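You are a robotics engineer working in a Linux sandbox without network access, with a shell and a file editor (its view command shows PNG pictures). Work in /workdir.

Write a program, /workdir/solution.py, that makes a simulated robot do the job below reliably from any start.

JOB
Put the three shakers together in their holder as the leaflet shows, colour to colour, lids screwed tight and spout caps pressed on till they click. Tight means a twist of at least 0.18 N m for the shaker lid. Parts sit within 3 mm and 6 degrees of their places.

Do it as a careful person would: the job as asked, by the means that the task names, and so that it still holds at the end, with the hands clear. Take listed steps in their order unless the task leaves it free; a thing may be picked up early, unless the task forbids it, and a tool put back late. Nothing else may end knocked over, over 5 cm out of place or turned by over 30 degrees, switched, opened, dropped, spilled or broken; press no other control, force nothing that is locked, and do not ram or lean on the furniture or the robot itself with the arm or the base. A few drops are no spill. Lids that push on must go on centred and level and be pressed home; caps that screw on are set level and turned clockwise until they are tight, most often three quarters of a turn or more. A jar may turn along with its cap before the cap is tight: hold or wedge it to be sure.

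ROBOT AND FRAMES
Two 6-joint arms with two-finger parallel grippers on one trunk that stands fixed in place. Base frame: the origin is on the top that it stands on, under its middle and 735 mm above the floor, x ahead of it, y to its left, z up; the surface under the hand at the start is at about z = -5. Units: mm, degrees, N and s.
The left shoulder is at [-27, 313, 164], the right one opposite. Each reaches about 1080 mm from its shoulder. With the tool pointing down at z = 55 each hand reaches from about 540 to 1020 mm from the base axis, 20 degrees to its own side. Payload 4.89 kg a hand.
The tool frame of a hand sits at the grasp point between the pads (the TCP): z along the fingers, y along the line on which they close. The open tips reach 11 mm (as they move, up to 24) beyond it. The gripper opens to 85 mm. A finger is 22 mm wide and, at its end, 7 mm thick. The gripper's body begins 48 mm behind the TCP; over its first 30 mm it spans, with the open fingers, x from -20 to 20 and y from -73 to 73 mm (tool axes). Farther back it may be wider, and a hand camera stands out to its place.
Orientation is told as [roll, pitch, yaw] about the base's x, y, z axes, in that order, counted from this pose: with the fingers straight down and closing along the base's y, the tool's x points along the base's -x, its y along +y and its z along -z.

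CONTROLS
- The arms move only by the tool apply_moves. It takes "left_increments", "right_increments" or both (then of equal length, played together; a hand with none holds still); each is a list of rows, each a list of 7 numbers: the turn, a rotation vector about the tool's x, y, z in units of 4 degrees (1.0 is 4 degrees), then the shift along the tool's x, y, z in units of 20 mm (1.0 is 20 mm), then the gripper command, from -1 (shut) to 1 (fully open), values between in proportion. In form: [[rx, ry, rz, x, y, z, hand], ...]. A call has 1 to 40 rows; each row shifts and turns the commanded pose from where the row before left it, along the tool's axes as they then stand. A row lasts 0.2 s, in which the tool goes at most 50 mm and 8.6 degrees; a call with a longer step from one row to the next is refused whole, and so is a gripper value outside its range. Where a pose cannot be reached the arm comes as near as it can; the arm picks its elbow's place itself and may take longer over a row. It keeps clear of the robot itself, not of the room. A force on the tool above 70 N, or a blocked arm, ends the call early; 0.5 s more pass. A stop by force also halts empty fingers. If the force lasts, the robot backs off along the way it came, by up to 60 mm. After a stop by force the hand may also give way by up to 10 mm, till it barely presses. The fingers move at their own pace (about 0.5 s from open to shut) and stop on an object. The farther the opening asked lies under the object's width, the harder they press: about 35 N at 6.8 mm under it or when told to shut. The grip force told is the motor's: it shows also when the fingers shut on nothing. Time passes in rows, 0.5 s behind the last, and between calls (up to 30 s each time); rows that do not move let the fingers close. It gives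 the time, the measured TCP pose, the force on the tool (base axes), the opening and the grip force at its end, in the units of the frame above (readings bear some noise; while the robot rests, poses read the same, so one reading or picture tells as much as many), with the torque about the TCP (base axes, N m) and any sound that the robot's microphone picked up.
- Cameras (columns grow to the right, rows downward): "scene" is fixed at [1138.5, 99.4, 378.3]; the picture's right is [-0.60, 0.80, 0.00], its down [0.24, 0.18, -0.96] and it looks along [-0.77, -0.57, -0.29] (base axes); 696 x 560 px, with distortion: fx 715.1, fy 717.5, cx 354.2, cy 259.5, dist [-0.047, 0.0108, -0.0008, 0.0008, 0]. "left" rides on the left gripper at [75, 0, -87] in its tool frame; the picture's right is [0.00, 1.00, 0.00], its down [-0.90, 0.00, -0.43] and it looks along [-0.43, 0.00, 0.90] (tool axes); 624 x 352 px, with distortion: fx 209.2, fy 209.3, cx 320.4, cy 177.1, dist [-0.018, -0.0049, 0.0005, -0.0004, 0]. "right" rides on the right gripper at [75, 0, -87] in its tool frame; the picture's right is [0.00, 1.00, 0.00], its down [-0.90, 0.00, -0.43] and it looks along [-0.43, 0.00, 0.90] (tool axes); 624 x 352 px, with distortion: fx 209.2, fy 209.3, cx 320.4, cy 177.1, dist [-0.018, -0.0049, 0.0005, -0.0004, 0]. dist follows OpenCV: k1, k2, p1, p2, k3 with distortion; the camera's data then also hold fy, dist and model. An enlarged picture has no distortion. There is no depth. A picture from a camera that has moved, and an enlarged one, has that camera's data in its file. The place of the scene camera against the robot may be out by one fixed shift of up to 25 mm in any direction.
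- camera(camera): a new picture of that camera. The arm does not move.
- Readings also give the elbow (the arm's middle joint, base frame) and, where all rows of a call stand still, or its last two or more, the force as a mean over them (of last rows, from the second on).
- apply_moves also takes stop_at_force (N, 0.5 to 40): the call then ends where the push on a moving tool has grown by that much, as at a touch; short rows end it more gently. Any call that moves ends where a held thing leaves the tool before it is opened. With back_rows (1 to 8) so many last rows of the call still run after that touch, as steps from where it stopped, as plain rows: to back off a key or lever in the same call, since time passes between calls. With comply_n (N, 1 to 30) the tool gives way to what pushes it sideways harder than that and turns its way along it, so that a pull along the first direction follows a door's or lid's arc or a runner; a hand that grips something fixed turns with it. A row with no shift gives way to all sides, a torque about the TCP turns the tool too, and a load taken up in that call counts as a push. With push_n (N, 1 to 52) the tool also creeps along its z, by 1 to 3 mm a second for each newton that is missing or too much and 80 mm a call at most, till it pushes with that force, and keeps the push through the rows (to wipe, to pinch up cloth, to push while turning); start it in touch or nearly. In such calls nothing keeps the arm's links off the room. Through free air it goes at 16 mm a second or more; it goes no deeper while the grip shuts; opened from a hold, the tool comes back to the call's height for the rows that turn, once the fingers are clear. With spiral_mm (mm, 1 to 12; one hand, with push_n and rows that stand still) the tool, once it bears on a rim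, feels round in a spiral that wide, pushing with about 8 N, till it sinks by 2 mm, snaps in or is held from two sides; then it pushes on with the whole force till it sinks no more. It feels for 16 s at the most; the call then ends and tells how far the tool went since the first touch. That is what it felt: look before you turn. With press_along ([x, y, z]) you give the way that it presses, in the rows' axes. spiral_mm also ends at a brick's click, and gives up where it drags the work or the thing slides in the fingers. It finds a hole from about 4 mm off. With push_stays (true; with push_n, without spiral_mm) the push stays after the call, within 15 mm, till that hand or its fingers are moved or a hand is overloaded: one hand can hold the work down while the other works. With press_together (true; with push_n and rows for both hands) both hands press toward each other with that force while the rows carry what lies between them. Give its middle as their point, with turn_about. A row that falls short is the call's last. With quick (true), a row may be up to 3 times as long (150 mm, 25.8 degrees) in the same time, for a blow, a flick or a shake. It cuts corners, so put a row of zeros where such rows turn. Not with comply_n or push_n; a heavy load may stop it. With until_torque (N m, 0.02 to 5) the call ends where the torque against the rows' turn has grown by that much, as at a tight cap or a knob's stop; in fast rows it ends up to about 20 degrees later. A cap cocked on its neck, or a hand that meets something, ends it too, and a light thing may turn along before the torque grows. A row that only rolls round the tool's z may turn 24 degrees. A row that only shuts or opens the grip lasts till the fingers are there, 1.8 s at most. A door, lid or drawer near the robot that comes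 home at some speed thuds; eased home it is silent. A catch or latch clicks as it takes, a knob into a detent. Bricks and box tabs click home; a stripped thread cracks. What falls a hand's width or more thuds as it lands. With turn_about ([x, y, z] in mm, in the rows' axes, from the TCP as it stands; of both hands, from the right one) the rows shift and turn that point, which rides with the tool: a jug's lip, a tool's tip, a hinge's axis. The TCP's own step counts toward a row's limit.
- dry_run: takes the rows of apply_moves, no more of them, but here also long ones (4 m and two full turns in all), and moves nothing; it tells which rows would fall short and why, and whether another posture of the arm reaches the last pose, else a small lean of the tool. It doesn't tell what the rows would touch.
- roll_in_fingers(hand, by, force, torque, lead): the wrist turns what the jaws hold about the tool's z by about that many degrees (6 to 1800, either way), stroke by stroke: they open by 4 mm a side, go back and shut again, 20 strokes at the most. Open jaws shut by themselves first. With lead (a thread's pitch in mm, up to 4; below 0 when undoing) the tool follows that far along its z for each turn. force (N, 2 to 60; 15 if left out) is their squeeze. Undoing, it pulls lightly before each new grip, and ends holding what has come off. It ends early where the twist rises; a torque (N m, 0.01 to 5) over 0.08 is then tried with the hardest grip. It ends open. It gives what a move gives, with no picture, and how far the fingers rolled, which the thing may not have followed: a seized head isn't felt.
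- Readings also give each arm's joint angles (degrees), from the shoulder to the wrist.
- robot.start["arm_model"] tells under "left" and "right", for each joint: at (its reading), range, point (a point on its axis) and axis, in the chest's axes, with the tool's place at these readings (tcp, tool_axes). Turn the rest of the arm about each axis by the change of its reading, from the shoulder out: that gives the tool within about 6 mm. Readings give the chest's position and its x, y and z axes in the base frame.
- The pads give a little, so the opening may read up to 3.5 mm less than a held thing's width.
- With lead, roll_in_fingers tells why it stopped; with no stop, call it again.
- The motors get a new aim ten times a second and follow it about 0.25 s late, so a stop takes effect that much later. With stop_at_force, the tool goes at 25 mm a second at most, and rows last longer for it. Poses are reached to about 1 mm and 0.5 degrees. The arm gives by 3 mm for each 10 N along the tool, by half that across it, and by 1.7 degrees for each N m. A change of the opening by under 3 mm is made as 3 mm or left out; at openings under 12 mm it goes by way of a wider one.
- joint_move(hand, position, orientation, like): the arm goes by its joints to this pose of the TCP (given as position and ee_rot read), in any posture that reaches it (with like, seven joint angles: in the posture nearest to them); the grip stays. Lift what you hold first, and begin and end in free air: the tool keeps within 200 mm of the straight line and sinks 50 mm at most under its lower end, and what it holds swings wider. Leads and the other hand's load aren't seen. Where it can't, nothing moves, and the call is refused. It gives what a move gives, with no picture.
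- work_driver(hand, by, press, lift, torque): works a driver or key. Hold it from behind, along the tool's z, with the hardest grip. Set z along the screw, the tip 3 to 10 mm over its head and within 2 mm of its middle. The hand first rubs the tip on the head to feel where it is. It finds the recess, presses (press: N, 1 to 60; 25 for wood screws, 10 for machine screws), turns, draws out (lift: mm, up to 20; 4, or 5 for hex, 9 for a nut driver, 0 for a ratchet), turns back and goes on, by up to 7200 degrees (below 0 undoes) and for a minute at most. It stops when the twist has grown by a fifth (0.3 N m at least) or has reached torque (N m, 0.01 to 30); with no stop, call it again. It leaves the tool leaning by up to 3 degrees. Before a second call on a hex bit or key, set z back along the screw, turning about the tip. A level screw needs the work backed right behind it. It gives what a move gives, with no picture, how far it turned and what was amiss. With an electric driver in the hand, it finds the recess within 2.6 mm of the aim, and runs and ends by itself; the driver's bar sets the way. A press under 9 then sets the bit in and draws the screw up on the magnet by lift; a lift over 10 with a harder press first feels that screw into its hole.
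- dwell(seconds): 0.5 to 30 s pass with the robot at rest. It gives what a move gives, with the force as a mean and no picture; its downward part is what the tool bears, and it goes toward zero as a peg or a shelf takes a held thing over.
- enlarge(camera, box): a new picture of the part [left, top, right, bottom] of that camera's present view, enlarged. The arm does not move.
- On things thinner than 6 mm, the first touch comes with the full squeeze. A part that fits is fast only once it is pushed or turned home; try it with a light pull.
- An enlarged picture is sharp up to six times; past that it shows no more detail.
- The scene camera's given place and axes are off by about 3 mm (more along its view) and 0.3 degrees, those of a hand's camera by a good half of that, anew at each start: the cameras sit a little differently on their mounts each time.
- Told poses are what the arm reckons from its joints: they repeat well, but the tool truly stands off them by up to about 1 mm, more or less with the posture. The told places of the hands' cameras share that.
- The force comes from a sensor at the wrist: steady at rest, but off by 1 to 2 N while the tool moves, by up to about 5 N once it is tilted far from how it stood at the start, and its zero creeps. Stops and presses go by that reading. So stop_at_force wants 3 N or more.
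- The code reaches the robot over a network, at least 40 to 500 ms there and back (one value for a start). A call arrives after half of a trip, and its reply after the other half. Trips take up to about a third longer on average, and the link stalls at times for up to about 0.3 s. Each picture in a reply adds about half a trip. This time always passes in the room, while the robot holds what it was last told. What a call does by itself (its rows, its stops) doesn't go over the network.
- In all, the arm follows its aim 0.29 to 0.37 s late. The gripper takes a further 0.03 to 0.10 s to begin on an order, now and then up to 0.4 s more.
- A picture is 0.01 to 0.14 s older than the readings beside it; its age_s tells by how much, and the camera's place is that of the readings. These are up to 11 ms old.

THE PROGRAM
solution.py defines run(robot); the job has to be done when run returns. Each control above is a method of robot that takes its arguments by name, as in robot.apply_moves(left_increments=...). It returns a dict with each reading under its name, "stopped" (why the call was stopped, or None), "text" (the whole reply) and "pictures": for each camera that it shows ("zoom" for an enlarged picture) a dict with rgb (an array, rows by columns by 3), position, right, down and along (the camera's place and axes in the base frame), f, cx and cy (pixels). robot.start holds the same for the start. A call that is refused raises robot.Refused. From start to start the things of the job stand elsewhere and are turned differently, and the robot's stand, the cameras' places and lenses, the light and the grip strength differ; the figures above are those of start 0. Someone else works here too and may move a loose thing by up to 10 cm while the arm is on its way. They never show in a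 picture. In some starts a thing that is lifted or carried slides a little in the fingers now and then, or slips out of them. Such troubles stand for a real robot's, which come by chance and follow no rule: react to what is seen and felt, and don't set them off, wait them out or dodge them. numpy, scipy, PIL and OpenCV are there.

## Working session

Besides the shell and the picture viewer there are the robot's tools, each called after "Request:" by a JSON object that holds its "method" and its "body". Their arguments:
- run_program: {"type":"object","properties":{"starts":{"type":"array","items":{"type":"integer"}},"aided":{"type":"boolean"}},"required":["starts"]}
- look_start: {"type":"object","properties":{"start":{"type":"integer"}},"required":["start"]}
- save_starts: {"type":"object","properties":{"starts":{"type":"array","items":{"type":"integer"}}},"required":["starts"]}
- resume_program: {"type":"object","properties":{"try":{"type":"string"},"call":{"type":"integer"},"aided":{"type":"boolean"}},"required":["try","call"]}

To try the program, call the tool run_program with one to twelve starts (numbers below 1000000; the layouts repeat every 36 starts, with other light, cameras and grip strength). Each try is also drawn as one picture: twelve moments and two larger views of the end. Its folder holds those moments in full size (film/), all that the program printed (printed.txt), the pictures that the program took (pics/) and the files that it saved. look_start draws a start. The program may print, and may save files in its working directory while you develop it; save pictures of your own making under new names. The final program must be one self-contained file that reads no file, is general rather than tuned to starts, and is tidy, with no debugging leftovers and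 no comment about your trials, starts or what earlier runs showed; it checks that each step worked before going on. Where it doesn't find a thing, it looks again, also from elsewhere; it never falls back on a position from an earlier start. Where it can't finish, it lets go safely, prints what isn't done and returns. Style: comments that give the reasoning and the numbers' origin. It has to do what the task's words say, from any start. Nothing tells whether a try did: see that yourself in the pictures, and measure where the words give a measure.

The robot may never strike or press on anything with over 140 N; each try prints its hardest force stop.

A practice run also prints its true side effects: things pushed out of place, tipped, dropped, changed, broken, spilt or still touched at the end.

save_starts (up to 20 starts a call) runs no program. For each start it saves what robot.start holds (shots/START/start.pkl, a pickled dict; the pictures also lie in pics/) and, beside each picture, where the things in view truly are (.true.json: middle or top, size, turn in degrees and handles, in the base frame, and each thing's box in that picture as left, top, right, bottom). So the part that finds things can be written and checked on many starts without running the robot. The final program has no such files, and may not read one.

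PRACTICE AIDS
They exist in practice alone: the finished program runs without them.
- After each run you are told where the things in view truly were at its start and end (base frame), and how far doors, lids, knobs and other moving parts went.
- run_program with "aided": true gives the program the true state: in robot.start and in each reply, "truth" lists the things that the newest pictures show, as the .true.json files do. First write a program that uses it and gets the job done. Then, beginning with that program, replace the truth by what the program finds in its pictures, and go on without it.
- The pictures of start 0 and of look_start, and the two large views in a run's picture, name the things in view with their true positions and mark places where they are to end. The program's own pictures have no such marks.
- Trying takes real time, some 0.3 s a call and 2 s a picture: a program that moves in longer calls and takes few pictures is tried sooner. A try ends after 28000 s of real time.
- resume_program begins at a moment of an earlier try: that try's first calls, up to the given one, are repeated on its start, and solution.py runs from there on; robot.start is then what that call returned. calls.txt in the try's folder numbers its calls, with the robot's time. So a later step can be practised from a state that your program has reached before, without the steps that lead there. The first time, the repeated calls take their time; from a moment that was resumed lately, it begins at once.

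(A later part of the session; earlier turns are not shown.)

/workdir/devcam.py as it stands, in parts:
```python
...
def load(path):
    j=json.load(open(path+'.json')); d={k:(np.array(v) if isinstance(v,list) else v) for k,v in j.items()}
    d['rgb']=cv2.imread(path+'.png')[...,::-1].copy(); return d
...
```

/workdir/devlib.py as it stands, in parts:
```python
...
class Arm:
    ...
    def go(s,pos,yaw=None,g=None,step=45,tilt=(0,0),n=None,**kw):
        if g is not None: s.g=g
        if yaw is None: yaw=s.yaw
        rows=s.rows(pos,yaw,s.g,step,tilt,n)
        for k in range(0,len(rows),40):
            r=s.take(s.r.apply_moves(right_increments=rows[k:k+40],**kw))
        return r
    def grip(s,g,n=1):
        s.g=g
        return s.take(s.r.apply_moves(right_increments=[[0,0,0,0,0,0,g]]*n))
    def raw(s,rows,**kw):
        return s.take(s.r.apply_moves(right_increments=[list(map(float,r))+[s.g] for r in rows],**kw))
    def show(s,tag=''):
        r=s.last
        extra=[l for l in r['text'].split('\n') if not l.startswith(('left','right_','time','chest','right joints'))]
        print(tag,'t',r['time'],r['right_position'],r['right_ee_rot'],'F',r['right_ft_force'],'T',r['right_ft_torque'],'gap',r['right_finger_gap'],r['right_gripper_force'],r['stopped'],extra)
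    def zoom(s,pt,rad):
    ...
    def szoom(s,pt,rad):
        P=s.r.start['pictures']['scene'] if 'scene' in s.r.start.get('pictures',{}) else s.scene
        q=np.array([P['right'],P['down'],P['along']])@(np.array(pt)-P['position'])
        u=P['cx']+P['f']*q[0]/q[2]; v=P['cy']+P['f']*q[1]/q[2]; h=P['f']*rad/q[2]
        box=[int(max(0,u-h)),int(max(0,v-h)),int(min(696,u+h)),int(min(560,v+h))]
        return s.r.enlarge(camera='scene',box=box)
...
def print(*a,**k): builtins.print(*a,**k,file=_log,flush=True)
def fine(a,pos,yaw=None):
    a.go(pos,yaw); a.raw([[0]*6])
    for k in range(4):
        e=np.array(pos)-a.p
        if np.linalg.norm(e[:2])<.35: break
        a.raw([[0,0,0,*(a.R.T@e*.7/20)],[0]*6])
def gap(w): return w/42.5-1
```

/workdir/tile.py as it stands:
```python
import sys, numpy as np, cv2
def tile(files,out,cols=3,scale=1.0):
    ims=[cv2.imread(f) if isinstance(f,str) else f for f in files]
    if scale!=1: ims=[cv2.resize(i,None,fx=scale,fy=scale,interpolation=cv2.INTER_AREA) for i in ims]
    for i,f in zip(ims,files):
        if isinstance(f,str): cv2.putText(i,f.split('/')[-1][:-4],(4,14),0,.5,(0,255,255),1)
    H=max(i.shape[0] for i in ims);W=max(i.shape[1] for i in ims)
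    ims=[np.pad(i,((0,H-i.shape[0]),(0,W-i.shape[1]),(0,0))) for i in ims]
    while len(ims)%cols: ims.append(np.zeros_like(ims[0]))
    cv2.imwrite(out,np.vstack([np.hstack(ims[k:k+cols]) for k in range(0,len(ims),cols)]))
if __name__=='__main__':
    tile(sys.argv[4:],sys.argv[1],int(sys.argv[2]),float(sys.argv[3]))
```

View /workdir/view/a.png

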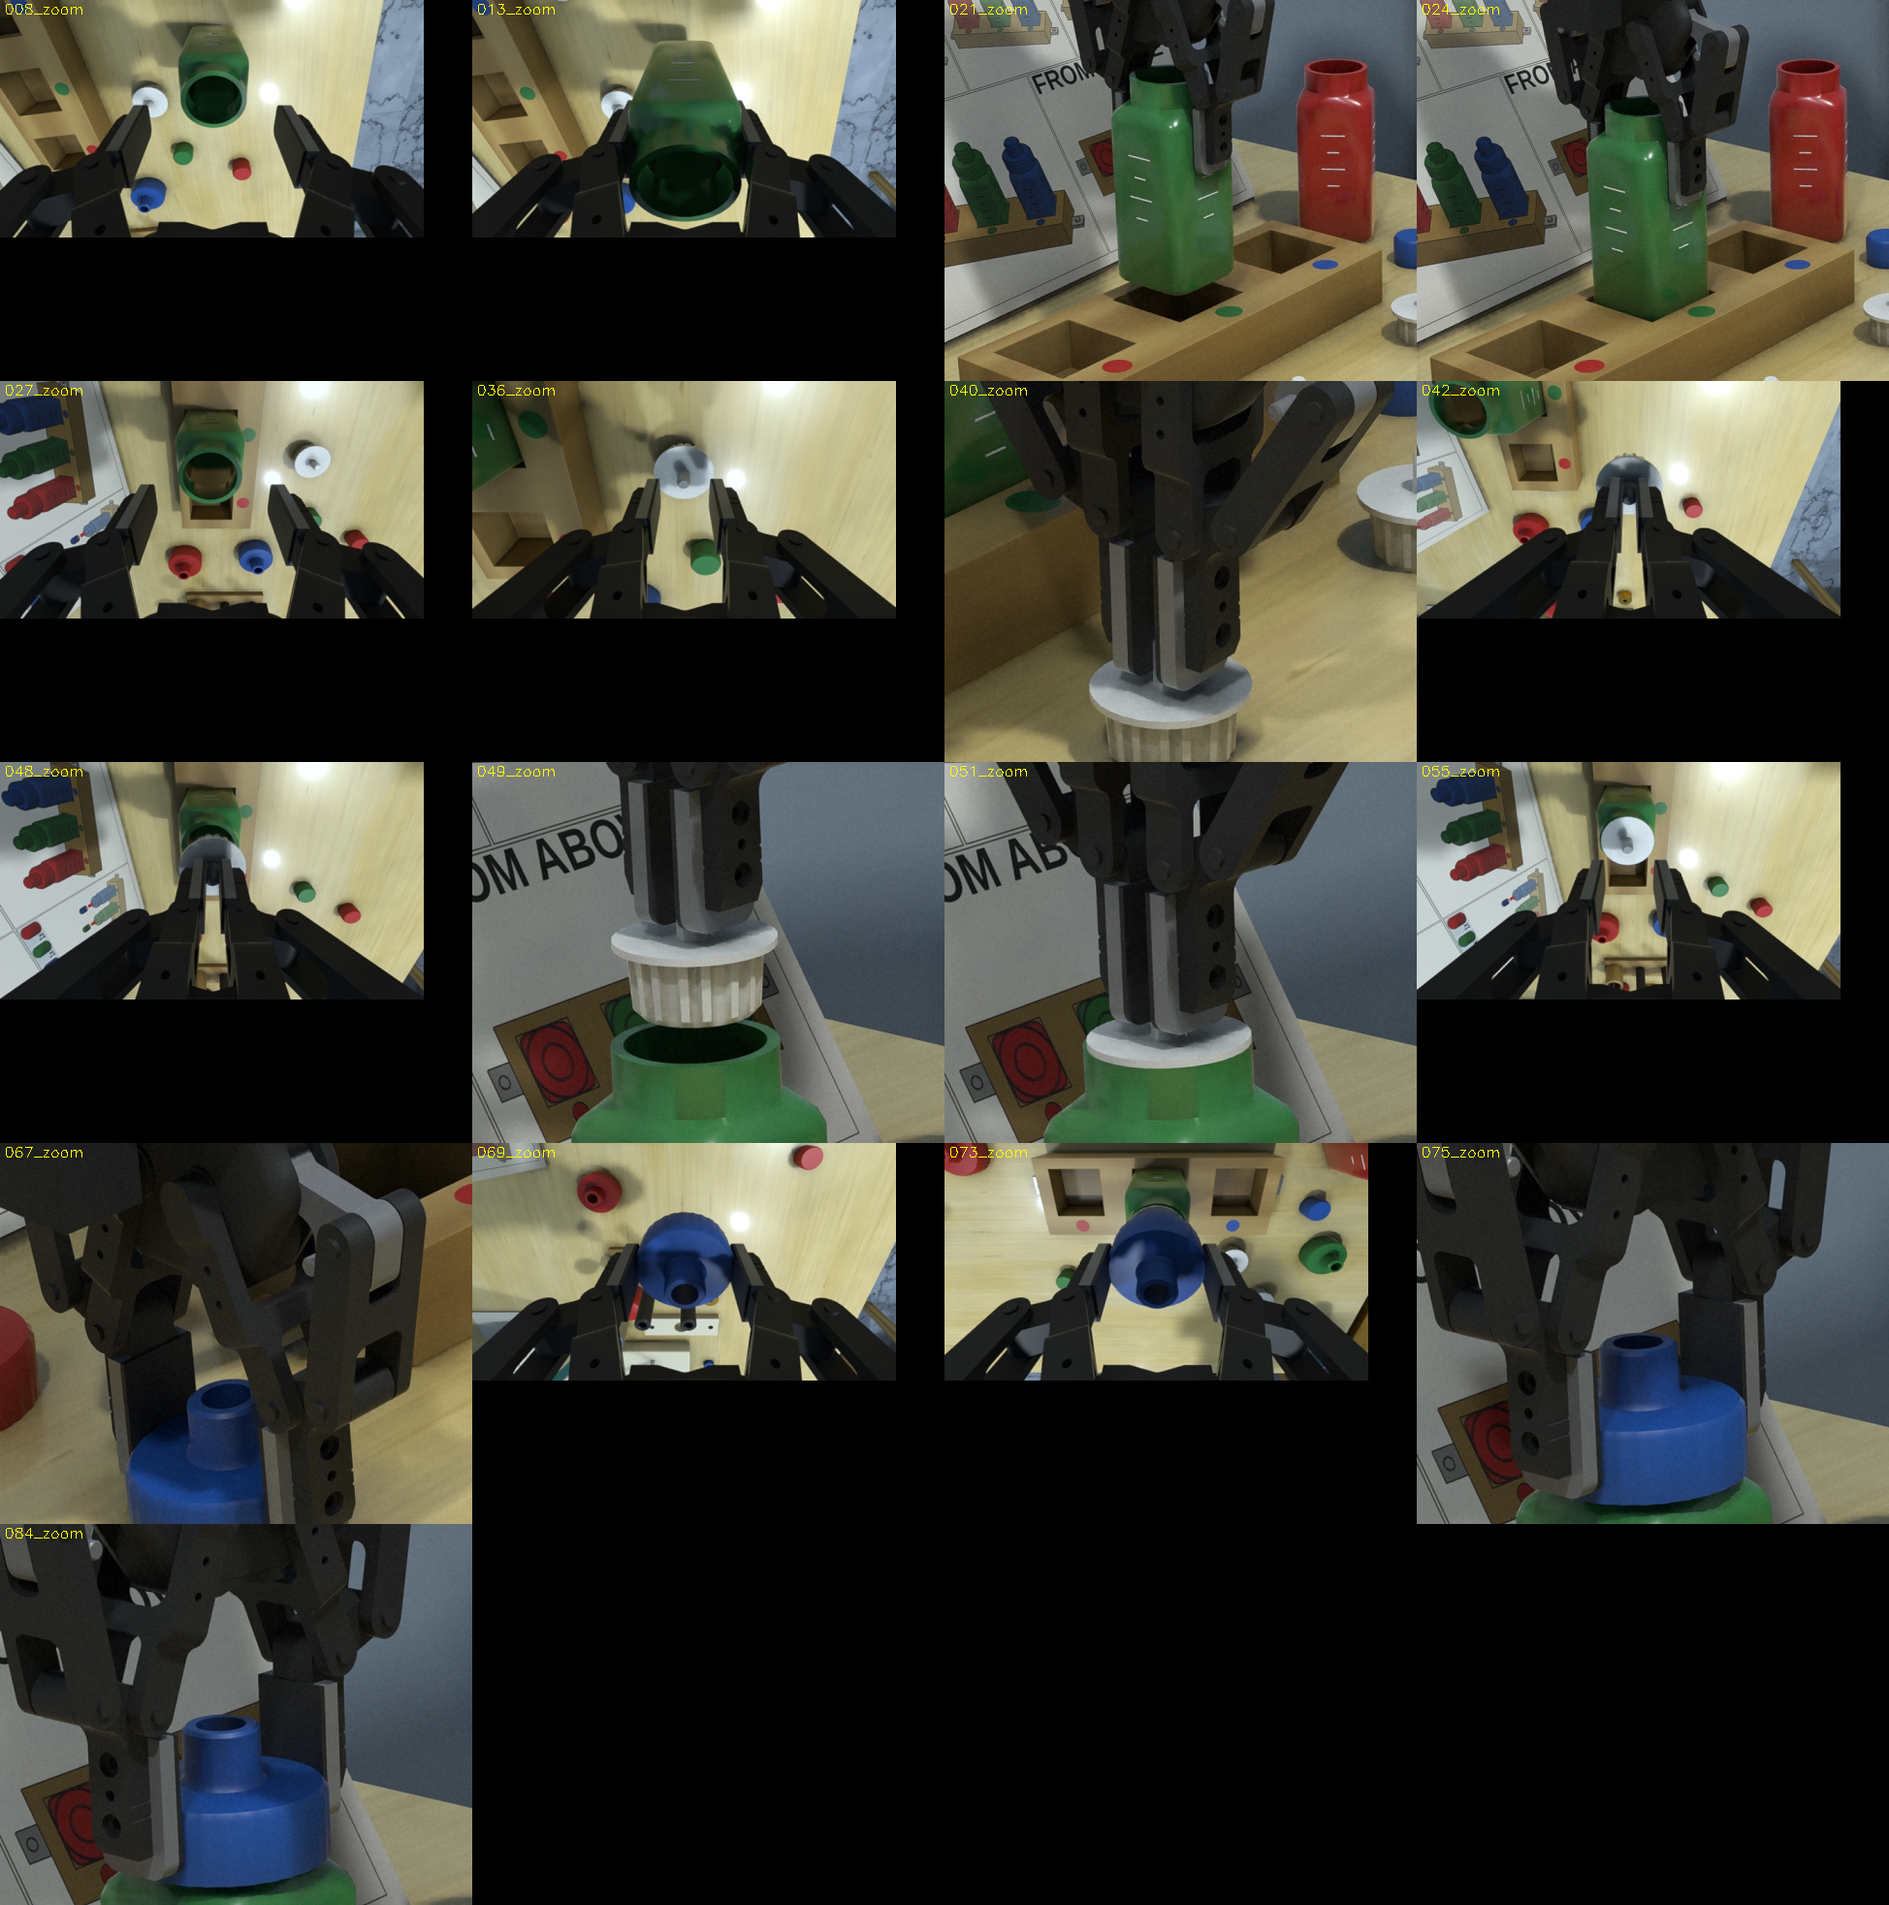

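```bash
cd /workdir; sed -i "s/extra=\[l for l in r\['text'\].split('\\\\n') if not l.startswith(('left','right_','time','chest','right joints'))\]/extra=[l[:300] for l in r['text'].split('\\\\n') if not l.startswith(('left','right_','time','chest','right joints','stopped'))]/; s/r\['stopped'\],extra/(r['stopped'] or '')[:110],extra/" devlib.py
cat >> devlib.py <<'E'
Arm.scene=pickle.load(open('/workdir/shots/0/start.pkl','rb'))['pictures']['scene']
E
cat > exp.py <<'E'
def run(robot):
    a=Arm(robot); H=[515.4,-499]; a.g=-1
    def hand(): robot.enlarge(camera='right',box=[200,100,440,330])
    for k in range(4):
        a.grip(gap(66)); a.go([*H,131.5],100); a.grip(-1); a.show('regrip')
        for k in range(4):
            r=a.raw([[0,0,10/4,0,0,0]]*6,push_n=8,until_torque=0.3); a.show('turn')
            if r['stopped']: break
        if r['stopped']: break
    a.szoom([*H,130],50)
    a.grip(gap(74)); a.go([*H,200]); a.go([*H,200],0)
    C=[651,-357]
    a.go([*C,200],g=gap(48)); fine(a,[*C,60]); hand(); a.go([*C,20],stop_at_force=5); a.show('down'); a.grip(-1); a.show('grip'); a.szoom([*C,30],50)
    a.go([*C,190]); hand(); fine(a,[*H,180]); hand(); a.szoom([*H,150],50)
    a.go([*H,140],stop_at_force=4); a.show('cap on'); a.szoom([*H,150],50)
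    for f in (10,20,30,45):
        a.raw([[0]*6]*6,push_n=f); a.show(f'push{f}')
    a.szoom([*H,150],50)
    a.go(a.p+[0,0,3],g=gap(48)); a.go([*H,220]); hand(); a.szoom([*H,150],50)
    print([k for k in a.last])
E
cat devlib.py exp.py > solution.py
```

```text
(no output)
```

Request:
{"method": "resume_program", "body": {"try": "runs/010_start0", "call": 70, "aided": true}}

```text
start 0: the program ran to its end; ended at 173 s after 57 calls; force stops 0; side effects: none; picture: runs/011_start0/film.png
truly, at the start (base frame, mm): shaker bottle middle [300.0, -550.0, 55.0], turned 122.0 degrees; mixing cage middle [360.0, -320.0, 12.0], turned -168.0 degrees; shaker bottle middle [503.0, -293.0, 55.0], turned 82.0 degrees; mixing cage middle [555.0, -377.0, 12.0], turned 172.0 degrees; shaker bottle middle [273.0, -235.0, 55.0], turned -76.0 degrees; mixing cage middle [412.0, -395.0, 12.0], turned -5.0 degrees; shaker lid middle [739.0, -541.0, 13.0], turned 70.0 degrees; spout cap middle [694.0, -277.0, 5.0], turned 10.0 degrees; shaker lid middle [284.0, -400.0, 13.0], turned 70.0 degrees; spout cap middle [651.0, -357.0, 5.0], turned 43.0 degrees; shaker lid middle [727.0, -429.0, 13.0], turned 167.0 degrees; spout cap middle [317.0, -471.0, 5.0], turned 137.0 degrees; leaflet middle [504.0, -717.0, 128.0], turned -176.0 degrees; whisk middle [853.0, -525.0, 59.0], turned -180.0 degrees; post sleeve middle [853.0, -475.0, 60.0], turned -180.0 degrees; post sleeve middle [853.0, -425.0, 60.0], turned -180.0 degrees
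truly, at the end (base frame, mm): shaker bottle middle [300.0, -550.0, 55.0], turned 122.0 degrees; mixing cage middle [360.0, -320.0, 12.0], turned -168.0 degrees; shaker bottle middle [515.0, -500.0, 61.0], turned 88.0 degrees; mixing cage middle [515.0, -499.0, 120.0], turned 124.0 degrees; shaker bottle middle [273.0, -235.0, 55.0], turned -76.0 degrees; mixing cage middle [412.0, -395.0, 12.0], turned -5.0 degrees; shaker lid middle [739.0, -541.0, 13.0], turned 70.0 degrees; spout cap middle [694.0, -277.0, 5.0], turned 10.0 degrees; shaker lid middle [284.0, -400.0, 13.0], turned 70.0 degrees; spout cap middle [514.0, -500.0, 138.0], turned 40.0 degrees; shaker lid middle [514.0, -500.0, 126.0], turned -162.0 degrees; spout cap middle [317.0, -471.0, 5.0], turned 137.0 degrees; leaflet middle [504.0, -717.0, 128.0], turned -176.0 degrees; whisk middle [853.0, -525.0, 59.0], turned -180.0 degrees; post sleeve middle [853.0, -475.0, 60.0], turned -180.0 degrees; post sleeve middle [853.0, -425.0, 60.0], turned -180.0 degrees
```

```bash
cd /workdir; d=$(ls -d runs/* | tail -1); cut -c1-420 $d/log.txt; python3 tile.py view/a.png 4 .6 $(ls $d/pics/*zoom.png | tail -10)
```

```text
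regrip t 80.7 [515.0, -498.5, 127.7] [0.1, -0.2, 99.8] F [0.1, 0.4, -0.3] T [-0.07, 0.0, 0.01] gap 53.3 34.6  []
turn t 82.6 [515.9, -498.8, 127.4] [-0.2, -0.3, 39.9] F [1.2, 0.8, 6.6] T [-0.14, -0.1, 0.07] gap 53.3 34.6  []
turn t 84.4 [516.3, -499.9, 127.4] [-0.1, -0.2, -20.1] F [2.0, 0.2, 8.8] T [-0.18, -0.02, 0.08] gap 53.3 34.7  []
turn t 86.3 [516.0, -500.0, 127.4] [-0.3, -0.2, -80.1] F [0.3, 0.0, 6.0] T [-0.24, 0.07, 0.06] gap 53.3 34.0  []
turn t 88.1 [515.6, -500.3, 127.5] [-0.1, 0.0, -140.1] F [-0.4, -2.8, 8.7] T [-0.07, 0.29, 0.11] gap 53.3 34.9  []
regrip t 98.1 [515.6, -498.5, 126.9] [0.1, -0.1, 99.9] F [0.2, -0.2, -0.4] T [0.02, 0.02, 0.02] gap 53.6 34.8  []
turn t 100.0 [515.7, -499.0, 126.9] [-0.1, 0.0, 40.4] F [-0.5, -2.0, 6.7] T [0.11, -0.02, 0.04] gap 53.6 34.9  []
turn t 101.8 [515.8, -498.8, 126.9] [-0.1, -0.1, -19.6] F [0.1, -1.7, 6.6] T [0.11, 0.08, 0.05] gap 53.6 34.7  []
turn t 103.7 [515.7, -499.4, 126.9] [-0.1, -0.3, -79.8] F [-0.3, -1.1, 7.4] T [-0.08, 0.02, 0.07] gap 53.6 34.9  []
turn t 105.5 [515.5, -499.4, 126.8] [0.0, 0.0, -139.7] F [-0.4, -0.2, 9.1] T [-0.02, 0.14, 0.09] gap 53.6 35.2  []
regrip t 115.3 [515.7, -499.2, 129.6] [0.2, -0.1, 100.3] F [-0.3, 0.0, -1.2] T [-0.02, -0.05, 0.02] gap 54.1 34.5  []
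turn t 117.2 [515.8, -499.0, 129.5] [0.1, 0.0, 40.3] F [-0.9, -0.7, 7.3] T [0.12, 0.12, 0.06] gap 54.1 34.7  []
turn t 119.1 [516.0, -499.6, 129.5] [0.0, -0.1, -19.9] F [-0.6, 0.0, 7.1] T [-0.02, 0.05, 0.09] gap 54.1 34.9  []
turn t 120.9 [515.7, -499.2, 129.5] [0.0, -0.2, -79.8] F [-0.5, 0.1, 7.4] T [-0.1, 0.02, 0.06] gap 54.1 34.0  []
turn t 122.8 [515.7, -499.1, 129.5] [0.1, -0.1, -139.9] F [0.3, -0.9, 7.7] T [0.03, 0.11, 0.07] gap 54.1 34.1  []
regrip t 132.8 [515.3, -499.0, 129.1] [-0.1, -0.2, 99.9] F [-0.4, 0.2, -0.3] T [-0.03, -0.06, 0.02] gap 53.3 34.6  []
turn t 134.6 [515.7, -499.3, 129.1] [-0.1, -0.3, 40.2] F [0.8, 0.8, 6.6] T [-0.17, -0.11, 0.06] gap 53.3 35.3  []
turn t 136.5 [516.0, -499.3, 129.0] [-0.2, -0.2, -20.0] F [0.9, -0.3, 8.3] T [-0.25, 0.0, 0.06] gap 53.3 34.4  []
turn t 138.5 [515.9, -499.9, 129.0] [-0.2, -0.1, -80.0] F [0.8, -0.7, 8.7] T [-0.24, 0.16, 0.06] gap 53.3 35.1  []
turn t 140.4 [515.6, -499.4, 129.2] [0.0, 0.0, -139.8] F [-1.1, -2.1, 9.0] T [-0.07, 0.17, 0.08] gap 53.3 34.9  []
down t 154.7 [650.8, -356.7, 19.4] [0.1, -0.3, -0.1] F [-0.2, 0.6, 0.3] T [-0.1, -0.02, 0.04] gap 48.4 0.1  []
grip t 156.3 [650.9, -356.6, 19.8] [0.1, -0.3, -0.1] F [0.4, 0.2, 0.1] T [-0.03, 0.06, 0.03] gap 27.6 34.7  []
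cap on t 162.8 [516.2, -499.4, 154.1] [-0.3, 0.0, 0.0] F [0.2, -0.1, 1.4] T [0.0, -0.01, 0.0] gap 27.6 34.5 stopped in row 1 (right hand): the force on the tool changed by as much as was asked; the commanded pose now l []
push10 t 164.8 [515.8, -498.7, 154.0] [-0.4, -0.1, 0.0] F [0.1, 0.0, 9.6] T [-0.02, -0.01, 0.01] gap 27.6 34.7  []
push20 t 166.6 [516.2, -499.2, 153.6] [-0.1, -0.3, 0.0] F [-0.5, 0.2, 18.9] T [0.0, 0.0, 0.03] gap 27.6 34.4  []
push30 t 168.5 [516.4, -499.4, 150.8] [0.0, -0.2, 0.1] F [-2.6, 1.5, 31.2] T [0.06, 0.16, 0.08] gap 27.6 35.0  ['heard: snap']
push45 t 170.3 [516.6, -499.7, 150.8] [0.0, -0.1, 0.2] F [-5.2, 3.1, 43.5] T [0.15, 0.26, 0.14] gap 27.6 34.3  []
['stopped', 'text', 'time', 'left_position', 'left_ee_rot', 'left_ft_force', 'left_ft_torque', 'left_finger_gap', 'left_gripper_force', 'left_joint angles', 'left_elbow', 'right_position', 'right_ee_rot', 'right_ft_force', 'right_ft_torque', 'right_finger_gap', 'right_gripper_force', 'right_joint angles', 'right_elbow', "right joints allow a turn about the tool's z of", 'chest position', 'chest axes', 'stopped in row
```

```bash
cd /workdir
cat > exp.py <<'E'
def run(robot):
    a=Arm(robot); H=np.array([427.4,-499.2])
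    a.go([400,-400,260]); a.go([273,-235,250],14,g=gap(72)); fine(a,[273,-235,150])
    a.go([273,-235,85],stop_at_force=5); a.grip(-1); a.show('grip')
    a.go([273,-235,230]); a.go([*H,230],0)
    for off,kw in (((0,0),dict(stop_at_force=12)),((2,0),dict(comply_n=2)),((0,2.5),dict(comply_n=2)),((-2,2),dict(comply_n=2,stop_at_force=15)),((2,0),dict(push_n=10,spiral_mm=4)),((0,-2.5),dict(push_n=10,comply_n=2)),((0,0),dict(comply_n=2,stop_at_force=12))):
        fine(a,[*(H+off),127],0); a.show(f'-- {off} {kw}')
        if 'spiral_mm' in kw: a.raw([[0]*6]*3,**kw)
        elif 'push_n' in kw: a.raw([[0]*6]*15,**kw)
        else: a.go([*(H+off),88 if 'stop_at_force' in kw else 92],step=3,**kw)
        a.show('in')
        if off==(0,0) and 'comply_n' in kw: break
        a.go([*a.p[:2],127],step=5); a.show('out')
    a.grip(gap(66)); a.show('open'); a.go([*H,160])
    C=[555,-377]
    a.go([*C,160],g=gap(30)); fine(a,[*C,60]); a.go([*C,43],stop_at_force=5); a.grip(-1)
    a.go([*C,190]); fine(a,[*H,178])
    a.go([*H,140],stop_at_force=4); a.show('cage in')
    a.grip(gap(30)); a.go([*H,190])
    C=[727,-429]
    a.go([*C,190],g=gap(74)); fine(a,[*C,60]); a.go([*C,19],stop_at_force=5); a.grip(-1); a.show('grip')
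    a.go([*C,190]); fine(a,[*H,170],110)
    a.go([*H,110],stop_at_force=5); a.show('lid on'); a.szoom([*H,130],50)
    for k in range(3):
        for j in range(9):
            r=a.raw([[0,0,10/4,0,0,0]]*3,push_n=8,until_torque=0.3); a.show('turn')
            if r['stopped']: break
        if r['stopped']: break
        p=a.p; a.grip(gap(66)); a.show('open'); a.raw([[0]*6]*2); a.show('wait'); a.go(p,110); a.show('back'); a.grip(-1); a.show('regrip')
    a.szoom([*H,130],50)
E
cat devlib.py exp.py > solution.py
```

```text
(no output)
```

Request:
{"method": "run_program", "body": {"starts": [0], "aided": true}}

```text
start 0: the program ran to its end; ended at 175 s after 116 calls; force stops 0; side effects: sh blue lid is still touched; picture: runs/012_start0/film.png
truly, at the start (base frame, mm): shaker bottle middle [300.0, -550.0, 55.0], turned 122.0 degrees; mixing cage middle [360.0, -320.0, 12.0], turned -168.0 degrees; shaker bottle middle [503.0, -293.0, 55.0], turned 82.0 degrees; mixing cage middle [555.0, -377.0, 12.0], turned 172.0 degrees; shaker bottle middle [273.0, -235.0, 55.0], turned -76.0 degrees; mixing cage middle [412.0, -395.0, 12.0], turned -5.0 degrees; shaker lid middle [739.0, -541.0, 13.0], turned 70.0 degrees; spout cap middle [694.0, -277.0, 5.0], turned 10.0 degrees; shaker lid middle [284.0, -400.0, 13.0], turned 70.0 degrees; spout cap middle [651.0, -357.0, 5.0], turned 43.0 degrees; shaker lid middle [727.0, -429.0, 13.0], turned 167.0 degrees; spout cap middle [317.0, -471.0, 5.0], turned 137.0 degrees; leaflet middle [504.0, -717.0, 128.0], turned -176.0 degrees; whisk middle [853.0, -525.0, 59.0], turned -180.0 degrees; post sleeve middle [853.0, -475.0, 60.0], turned -180.0 degrees; post sleeve middle [853.0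, -425.0, 60.0], turned -180.0 degrees
truly, at the end (base frame, mm): shaker bottle middle [300.0, -550.0, 55.0], turned 122.0 degrees; mixing cage middle [360.0, -320.0, 12.0], turned -168.0 degrees; shaker bottle middle [503.0, -293.0, 55.0], turned 82.0 degrees; mixing cage middle [428.0, -500.0, 120.0], turned 175.0 degrees; shaker bottle middle [427.0, -500.0, 61.0], turned -87.0 degrees; mixing cage middle [412.0, -395.0, 12.0], turned -5.0 degrees; shaker lid middle [739.0, -541.0, 13.0], turned 70.0 degrees; spout cap middle [694.0, -277.0, 5.0], turned 10.0 degrees; shaker lid middle [284.0, -400.0, 13.0], turned 70.0 degrees; spout cap middle [651.0, -357.0, 5.0], turned 43.0 degrees; shaker lid middle [427.0, -500.0, 126.0], turned 98.0 degrees; spout cap middle [317.0, -471.0, 5.0], turned 137.0 degrees; leaflet middle [504.0, -717.0, 128.0], turned -176.0 degrees; whisk middle [853.0, -525.0, 59.0], turned -180.0 degrees; post sleeve middle [853.0, -475.0, 60.0], turned -180.0 degrees; post sleeve middle [853.0, -425.0, 60.0], turned -180.0 degrees
```

```bash
cd /workdir; d=$(ls -d runs/* | tail -1); cut -c1-360 $d/log.txt | sed 's/stopped in row//; s/(right hand): the force on the tool changed by as much as was asked; the commanded pose now l/FSTOP/'; tail -2 $d/calls.txt
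```

```text
grip t 14.5 [273.0, -234.9, 84.9] [0.1, -0.2, 14.1] F [0.0, 0.2, 0.6] T [-0.04, -0.01, 0.02] gap 52.0 34.4  []
-- (0, 0) {'stop_at_force': 12} t 20.2 [427.5, -498.9, 127.9] [-0.1, -0.1, -0.2] F [0.2, 0.2, -0.3] T [-0.06, 0.02, 0.03] gap 52.0 34.5  []
in t 23.6 [428.1, -499.8, 90.8] [0.1, -0.2, -0.2] F [-2.0, 0.0, 8.2] T [0.14, 0.02, 0.03] gap 52.0 34.8  []
out t 25.9 [428.5, -498.8, 122.9] [-0.1, 0.5, -0.2] F [0.1, 0.1, -1.6] T [-0.03, 0.01, 0.0] gap 52.0 34.1  []
-- (2, 0) {'comply_n': 2} t 31.8 [429.1, -499.8, 127.0] [-0.1, -0.2, -0.2] F [-0.2, -0.3, -1.2] T [0.03, -0.04, 0.01] gap 52.0 34.5  []
in t 34.9 [427.1, -498.2, 92.6] [-0.7, 0.1, -0.1] F [1.9, -1.6, 0.5] T [-0.15, -0.14, 0.04] gap 52.0 34.2  []
out t 36.9 [426.2, -498.0, 125.9] [0.4, 0.5, -0.1] F [-0.3, 0.8, -1.0] T [-0.15, -0.02, 0.02] gap 52.0 34.7  []
-- (0, 2.5) {'comply_n': 2} t 40.7 [427.6, -496.6, 127.1] [0.2, -0.2, -0.1] F [0.2, 0.4, -0.6] T [-0.06, 0.03, 0.01] gap 52.0 34.6  []
in t 43.8 [426.7, -500.5, 92.4] [0.4, -0.1, 0.2] F [4.2, -1.4, 1.3] T [-0.06, -0.25, -0.11] gap 52.0 34.7  []
out t 45.8 [425.0, -500.5, 125.7] [0.2, 0.5, 0.3] F [-0.6, -0.1, -1.2] T [0.02, -0.06, 0.02] gap 52.0 35.0  []
-- (-2, 2) {'comply_n': 2, 'stop_at_force': 15} t 47.5 [425.4, -497.3, 127.4] [0.1, -0.2, 0.3] F [0.2, 0.3, -1.1] T [-0.04, 0.03, 0.02] gap 52.0 35.2  []
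in t 51.0 [426.3, -499.1, 89.4] [-0.4, -0.2, 0.1] F [0.5, 0.3, 1.0] T [-0.05, 0.02, 0.01] gap 52.0 34.7  []
out t 53.2 [425.6, -498.7, 126.3] [-0.4, -0.3, 0.2] F [0.4, 0.1, -1.4] T [-0.02, 0.06, -0.01] gap 52.0 35.1  []
-- (2, 0) {'push_n': 10, 'spiral_mm': 4} t 54.9 [429.5, -498.9, 126.9] [0.0, 0.0, -0.3] F [0.0, 0.0, -0.9] T [-0.02, 0.01, 0.02] gap 52.0 35.0  []
in t 60.4 [427.9, -500.2, 88.8] [-0.4, 0.7, -0.5] F [-0.2, 0.4, 1.1] T [-0.06, -0.06, 0.03] gap 52.0 35.1  3 (right hand): it sank and bears again, or is held from two sides; the commanded pose is now t ['the right tool went since the first touch: [-1.0, -0.9, -27.2]']
out t 62.6 [427.5, -499.9, 127.1] [-0.1, 0.4, -0.5] F [0.6, 0.6, -1.1] T [-0.08, 0.09, 0.01] gap 52.0 34.4  []
-- (0, -2.5) {'push_n': 10, 'comply_n': 2} t 68.5 [427.2, -501.3, 127.3] [0.2, 0.0, 0.0] F [0.0, 0.6, -0.5] T [-0.1, 0.02, 0.0] gap 52.0 34.9  []
in t 72.2 [428.4, -501.5, 114.6] [0.2, 0.5, 0.0] F [0.3, 1.5, 9.9] T [-0.21, 0.11, 0.04] gap 52.0 34.9  []
out t 73.4 [427.3, -501.1, 123.4] [0.5, 0.1, 0.0] F [0.4, -0.3, -1.9] T [0.04, 0.06, 0.0] gap 52.0 34.6  []
-- (0, 0) {'comply_n': 2, 'stop_at_force': 12} t 79.3 [427.0, -498.8, 127.4] [0.1, -0.2, 0.0] F [0.3, 0.4, -1.6] T [-0.05, 0.03, 0.0] gap 52.0 34.9  []
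in t 82.8 [427.4, -499.3, 89.0] [0.0, -0.2, 0.0] F [0.2, 0.5, 1.4] T [-0.08, 0.04, 0.03] gap 52.0 34.5  []
open t 83.8 [427.2, -499.7, 88.1] [0.0, -0.2, 0.0] F [-0.1, -0.1, 0.5] T [0.0, -0.02, 0.02] gap 66.0 0.1  []
cage in t 101.0 [427.8, -499.6, 150.7] [0.0, 0.0, -0.1] F [-0.3, 0.0, 0.9] T [-0.05, -0.11, 0.03] gap 8.8 35.4  1 FSTOP []
grip t 115.4 [727.4, -428.2, 18.9] [0.2, 0.1, -0.1] F [0.3, 0.5, 0.2] T [-0.08, 0.02, 0.03] gap 54.1 34.5  []
lid on t 127.6 [427.3, -499.4, 136.1] [0.0, 0.3, 110.1] F [0.5, 0.4, 0.2] T [-0.1, 0.0, 0.02] gap 54.1 34.9  2 FSTOP []
turn t 129.0 [427.4, -499.5, 135.8] [-0.1, 0.2, 80.2] F [-1.2, 1.5, 8.6] T [-0.09, 0.26, 0.05] gap 54.1 34.3  []
turn t 130.2 [427.7, -499.5, 135.6] [-0.1, 0.2, 50.2] F [-1.4, 1.2, 8.1] T [0.0, 0.08, 0.06] gap 54.1 34.6  []
turn t 131.5 [427.7, -499.6, 135.4] [-0.1, 0.0, 20.2] F [-1.0, 0.3, 5.5] T [0.02, 0.04, 0.04] gap 54.1 34.7  []
turn t 132.7 [427.6, -499.5, 135.2] [-0.2, -0.1, -9.9] F [0.6, -0.7, 8.3] T [-0.08, 0.11, 0.05] gap 54.1 34.2  []
turn t 134.0 [427.5, -499.7, 134.8] [-0.1, -0.1, -40.1] F [-1.6, 0.1, 8.1] T [0.11, 0.08, 0.04] gap 54.1 35.1  []
turn t 135.2 [427.5, -499.8, 134.5] [-0.1, -0.1, -69.8] F [-0.9, 0.8, 6.0] T [0.0, 0.09, 0.05] gap 54.1 34.6  []
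turn t 136.5 [427.4, -499.8, 134.3] [-0.1, -0.1, -99.6] F [-1.2, 1.1, 5.7] T [-0.07, 0.06, 0.03] gap 54.1 34.5  []
turn t 137.7 [427.2, -499.9, 134.2] [-0.1, -0.1, -129.6] F [-2.4, 1.7, 9.1] T [-0.08, -0.02, 0.05] gap 54.1 34.7  []
turn t 139.0 [427.1, -499.9, 134.0] [0.0, 0.1, -159.7] F [-1.7, 0.7, 9.0] T [0.14, 0.21, 0.04] gap 54.1 34.8  []
open t 140.5 [427.1, -499.8, 133.9] [0.0, 0.1, -159.7] F [0.5, 0.5, 0.7] T [-0.09, 0.06, 0.01] gap 66.0 0.0  []
wait t 141.5 [427.1, -499.9, 134.0] [0.0, 0.1, -159.7] F [0.6, 0.6, 0.6] T [-0.11, 0.07, 0.01] gap 66.0 0.1  []
back t 149.0 [427.3, -499.6, 131.1] [0.2, 0.2, 109.7] F [0.4, 0.6, -0.2] T [-0.09, 0.06, 0.01] gap 66.0 0.0  []
regrip t 150.6 [427.3, -499.6, 131.3] [0.2, 0.2, 109.6] F [0.2, 0.3, -0.2] T [-0.03, 0.02, 0.02] gap 52.8 34.7  []
turn t 151.9 [427.4, -499.7, 131.0] [0.1, 0.2, 79.9] F [-1.9, 1.2, 8.3] T [0.03, 0.06, 0.05] gap 52.8 34.4  []
turn t 153.1 [427.4, -499.7, 130.8] [0.1, 0.2, 49.8] F [-1.3, 1.3, 5.2] T [-0.06, 0.06, 0.06] gap 52.8 34.2  []
turn t 154.4 [427.2, -499.7, 130.6] [0.0, 0.3, 19.8] F [-1.8, 0.4, 8.8] T [0.28, 0.18, 0.04] gap 52.8 34.6  []
turn t 155.6 [427.2, -499.5, 130.4] [-0.1, 0.2, -10.2] F [-0.8, 0.6, 6.0] T [0.19, 0.22, 0.04] gap 52.8 34.1  []
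turn t 156.9 [427.2, -499.7, 130.2] [0.0, 0.2, -40.2] F [-2.3, 0.0, 5.6] T [0.05, -0.02, 0.04] gap 52.8 34.4  []
turn t 158.1 [427.4, -499.9, 129.8] [0.1, 0.0, -70.2] F [-1.2, 0.9, 5.8] T [0.12, 0.23, 0.05] gap 52.8 34.4  []
turn t 159.4 [427.4, -500.2, 129.5] [0.1, 0.2, -100.2] F [-1.5, 0.2, 5.5] T [0.01, 0.06, 0.04] gap 52.8 34.4  []
turn t 160.6 [427.4, -500.1, 129.3] [0.1, 0.1, -130.2] F [-2.7, 0.7, 8.1] T [0.05, 0.02, 0.06] gap 52.8 34.5  []
turn t 161.9 [427.3, -499.9, 129.1] [0.1, 0.1, -160.1] F [-2.9, 1.3, 8.1] T [-0.04, -0.01, 0.12] gap 52.8 34.8  []
open t 163.3 [427.3, -499.9, 129.0] [0.0, 0.1, -160.2] F [-0.3, 0.5, 0.1] T [-0.08, -0.04, 0.03] gap 66.0 0.1  []
wait t 164.4 [427.3, -499.9, 129.0] [0.1, 0.1, -160.2] F [-0.5, 0.4, 0.0] T [-0.07, -0.07, 0.03] gap 66.0 0.1  []
back t 171.9 [427.5, -499.4, 126.3] [0.0, -0.1, 110.2] F [0.0, 0.1, -0.2] T [-0.03, 0.0, 0.0] gap 66.0 0.1  []
regrip t 173.5 [427.4, -499.5, 126.5] [0.1, -0.1, 110.2] F [-0.1, 0.6, 0.6] T [-0.06, 0.03, 0.01] gap 54.1 34.2  []
turn t 174.5 [427.2, -499.8, 126.0] [0.0, 0.0, 104.6] F [0.2, -1.0, -0.2] T [-0.05, 0.01, -0.32] gap 53.6 33.7  3 (right hand): the torque grew by the amount asked; the commanded pose is now the measured one []
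115 174.5 s apply_moves
116 174.5 s enlarge
```

```bash
cd /workdir
cat > exp.py <<'E'
def run(robot):
    a=Arm(robot); a.g=-1
    def st(t): print(t,a.last['right_ee_rot'][2],a.last['right_ft_torque'][2],a.last['right_position'][2],a.last['right_ft_force'][2],a.last['right_finger_gap'],a.last['stopped'] and a.last['stopped'][30:70],[l for l in a.last['text'].split('\n') if 'heard' in l],end=' | ')
    st('0')
    for k in range(7):
        a.raw([[0,0,1.5/4,0,0,0],[0]*6]); st('t')
    a.grip(gap(66)); st('open'); a.grip(-1); st('shut'); print()
    for k in range(8):
        a.raw([[0,0,-.7/4,0,0,0],[0]*6]); st('undo')
    print()
    for k in range(3):
        a.raw([[0,0,1/4,0,0,0]]*30,until_torque=.3); st('ut'); a.raw([[0]*6]*2); st('rest')
    print()
    for k in range(20):
        a.raw([[0,0,3/4,0,0,0],[0]*6]); st('t')
E
cat devlib.py exp.py > solution.py
```

```text
(no output)
```

Request:
{"method": "resume_program", "body": {"try": "runs/012_start0", "call": 114, "aided": true}}

```text
start 0: the program ran to its end; ended at 220 s after 43 calls; force stops 0; side effects: sh blue lid is still touched; picture: runs/013_start0/film.png
truly, at the start (base frame, mm): shaker bottle middle [300.0, -550.0, 55.0], turned 122.0 degrees; mixing cage middle [360.0, -320.0, 12.0], turned -168.0 degrees; shaker bottle middle [503.0, -293.0, 55.0], turned 82.0 degrees; mixing cage middle [555.0, -377.0, 12.0], turned 172.0 degrees; shaker bottle middle [273.0, -235.0, 55.0], turned -76.0 degrees; mixing cage middle [412.0, -395.0, 12.0], turned -5.0 degrees; shaker lid middle [739.0, -541.0, 13.0], turned 70.0 degrees; spout cap middle [694.0, -277.0, 5.0], turned 10.0 degrees; shaker lid middle [284.0, -400.0, 13.0], turned 70.0 degrees; spout cap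 middle [651.0, -357.0, 5.0], turned 43.0 degrees; shaker lid middle [727.0, -429.0, 13.0], turned 167.0 degrees; spout cap middle [317.0, -471.0, 5.0], turned 137.0 degrees; leaflet middle [504.0, -717.0, 128.0], turned -176.0 degrees; whisk middle [853.0, -525.0, 59.0], turned -180.0 degrees; post sleeve middle [853.0, -475.0, 60.0], turned -180.0 degrees; post sleeve middle [853.0, -425.0, 60.0], turned -180.0 degrees
truly, at the end (base frame, mm): shaker bottle middle [300.0, -550.0, 55.0], turned 122.0 degrees; mixing cage middle [360.0, -320.0, 12.0], turned -168.0 degrees; shaker bottle middle [503.0, -293.0, 55.0], turned 82.0 degrees; mixing cage middle [427.0, -500.0, 120.0], turned 164.0 degrees; shaker bottle middle [427.0, -500.0, 61.0], turned -93.0 degrees; mixing cage middle [412.0, -395.0, 12.0], turned -5.0 degrees; shaker lid middle [739.0, -541.0, 13.0], turned 70.0 degrees; spout cap middle [694.0, -277.0, 5.0], turned 10.0 degrees; shaker lid middle [284.0, -400.0, 13.0], turned 70.0 degrees; spout cap middle [651.0, -357.0, 5.0], turned 43.0 degrees; shaker lid middle [427.0, -500.0, 126.0], turned 82.0 degrees; spout cap middle [317.0, -471.0, 5.0], turned 137.0 degrees; leaflet middle [504.0, -717.0, 128.0], turned -176.0 degrees; whisk middle [853.0, -525.0, 59.0], turned -180.0 degrees; post sleeve middle [853.0, -475.0, 60.0], turned -180.0 degrees; post sleeve middle [853.0, -425.0, 60.0], turned -180.0 degrees
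```

```bash
cd /workdir; d=$(ls -d runs/* | tail -1); cat $d/log.txt | sed 's/None \[\]//g'
```

```text
0 110.2 0.01 126.5 0.6 54.1  | t 108.9 0.13 126.5 0.2 54.1  | t 107.6 0.28 126.5 -0.2 54.1  | t 106.2 0.38 126.5 -0.1 54.1  | t 104.9 0.48 126.5 -0.3 54.1  | t 103.6 0.69 126.5 -0.3 54.1  | t 102.0 0.61 126.5 0.0 54.1  | t 100.4 0.57 126.5 0.4 54.1  | open 99.4 0.02 126.4 0.0 65.5  | shut 99.4 0.01 126.6 -0.2 53.6  | 
undo 100.3 0.02 126.6 0.2 53.6  | undo 100.8 0.03 126.6 0.5 53.6  | undo 101.7 0.02 126.6 0.5 53.6  | undo 102.2 0.02 126.6 0.3 53.6  | undo 103.1 0.02 126.6 0.2 53.6  | undo 103.6 0.02 126.6 0.7 53.6  | undo 104.1 0.02 126.6 -0.1 53.6  | undo 104.7 -0.32 126.6 0.0 53.6  | 
ut 99.4 0.05 126.6 -0.7 53.6  the torque grew by the amount asked; th [] | rest 99.5 0.03 126.6 -0.7 53.6  | ut 99.3 0.02 126.6 -0.5 53.6  the torque grew by the amount asked; th [] | rest 99.4 0.03 126.6 -0.3 53.6  | ut 99.0 0.03 126.6 -0.1 53.6  the torque grew by the amount asked; th [] | rest 99.1 0.03 126.6 -0.3 53.6  | 
t 97.5 0.79 126.6 -0.8 53.6  | t 94.5 0.77 126.7 0.1 53.6  | t 91.4 0.77 126.7 -0.3 53.6  | t 88.5 0.78 126.7 -0.2 53.6  | t 85.8 1.0 126.5 0.3 53.6  | t 82.7 1.01 126.5 -0.4 53.6  | t 79.9 0.95 126.5 0.1 53.6  | t 76.4 0.82 126.5 0.4 54.1  | t 73.4 0.63 126.5 0.3 54.1  | t 70.2 0.61 126.5 -0.2 54.1  | t 67.1 0.54 126.5 0.0 53.6  | t 64.4 0.75 126.5 1.9 53.6  | t 61.6 0.78 126.6 -0.2 53.3  | t 58.8 0.96 126.6 2.1 53.3  | t 55.6 0.92 126.5 0.5 53.6  | t 52.6 0.84 126.5 -0.4 53.6  | t 49.5 0.79 126.5 0.7 53.6  | t 46.6 0.77 126.5 -1.1 54.1  | t 42.9 0.64 126.5 -0.4 54.1  | t 40.1 0.57 126.5 0.0 54.1  | 
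```

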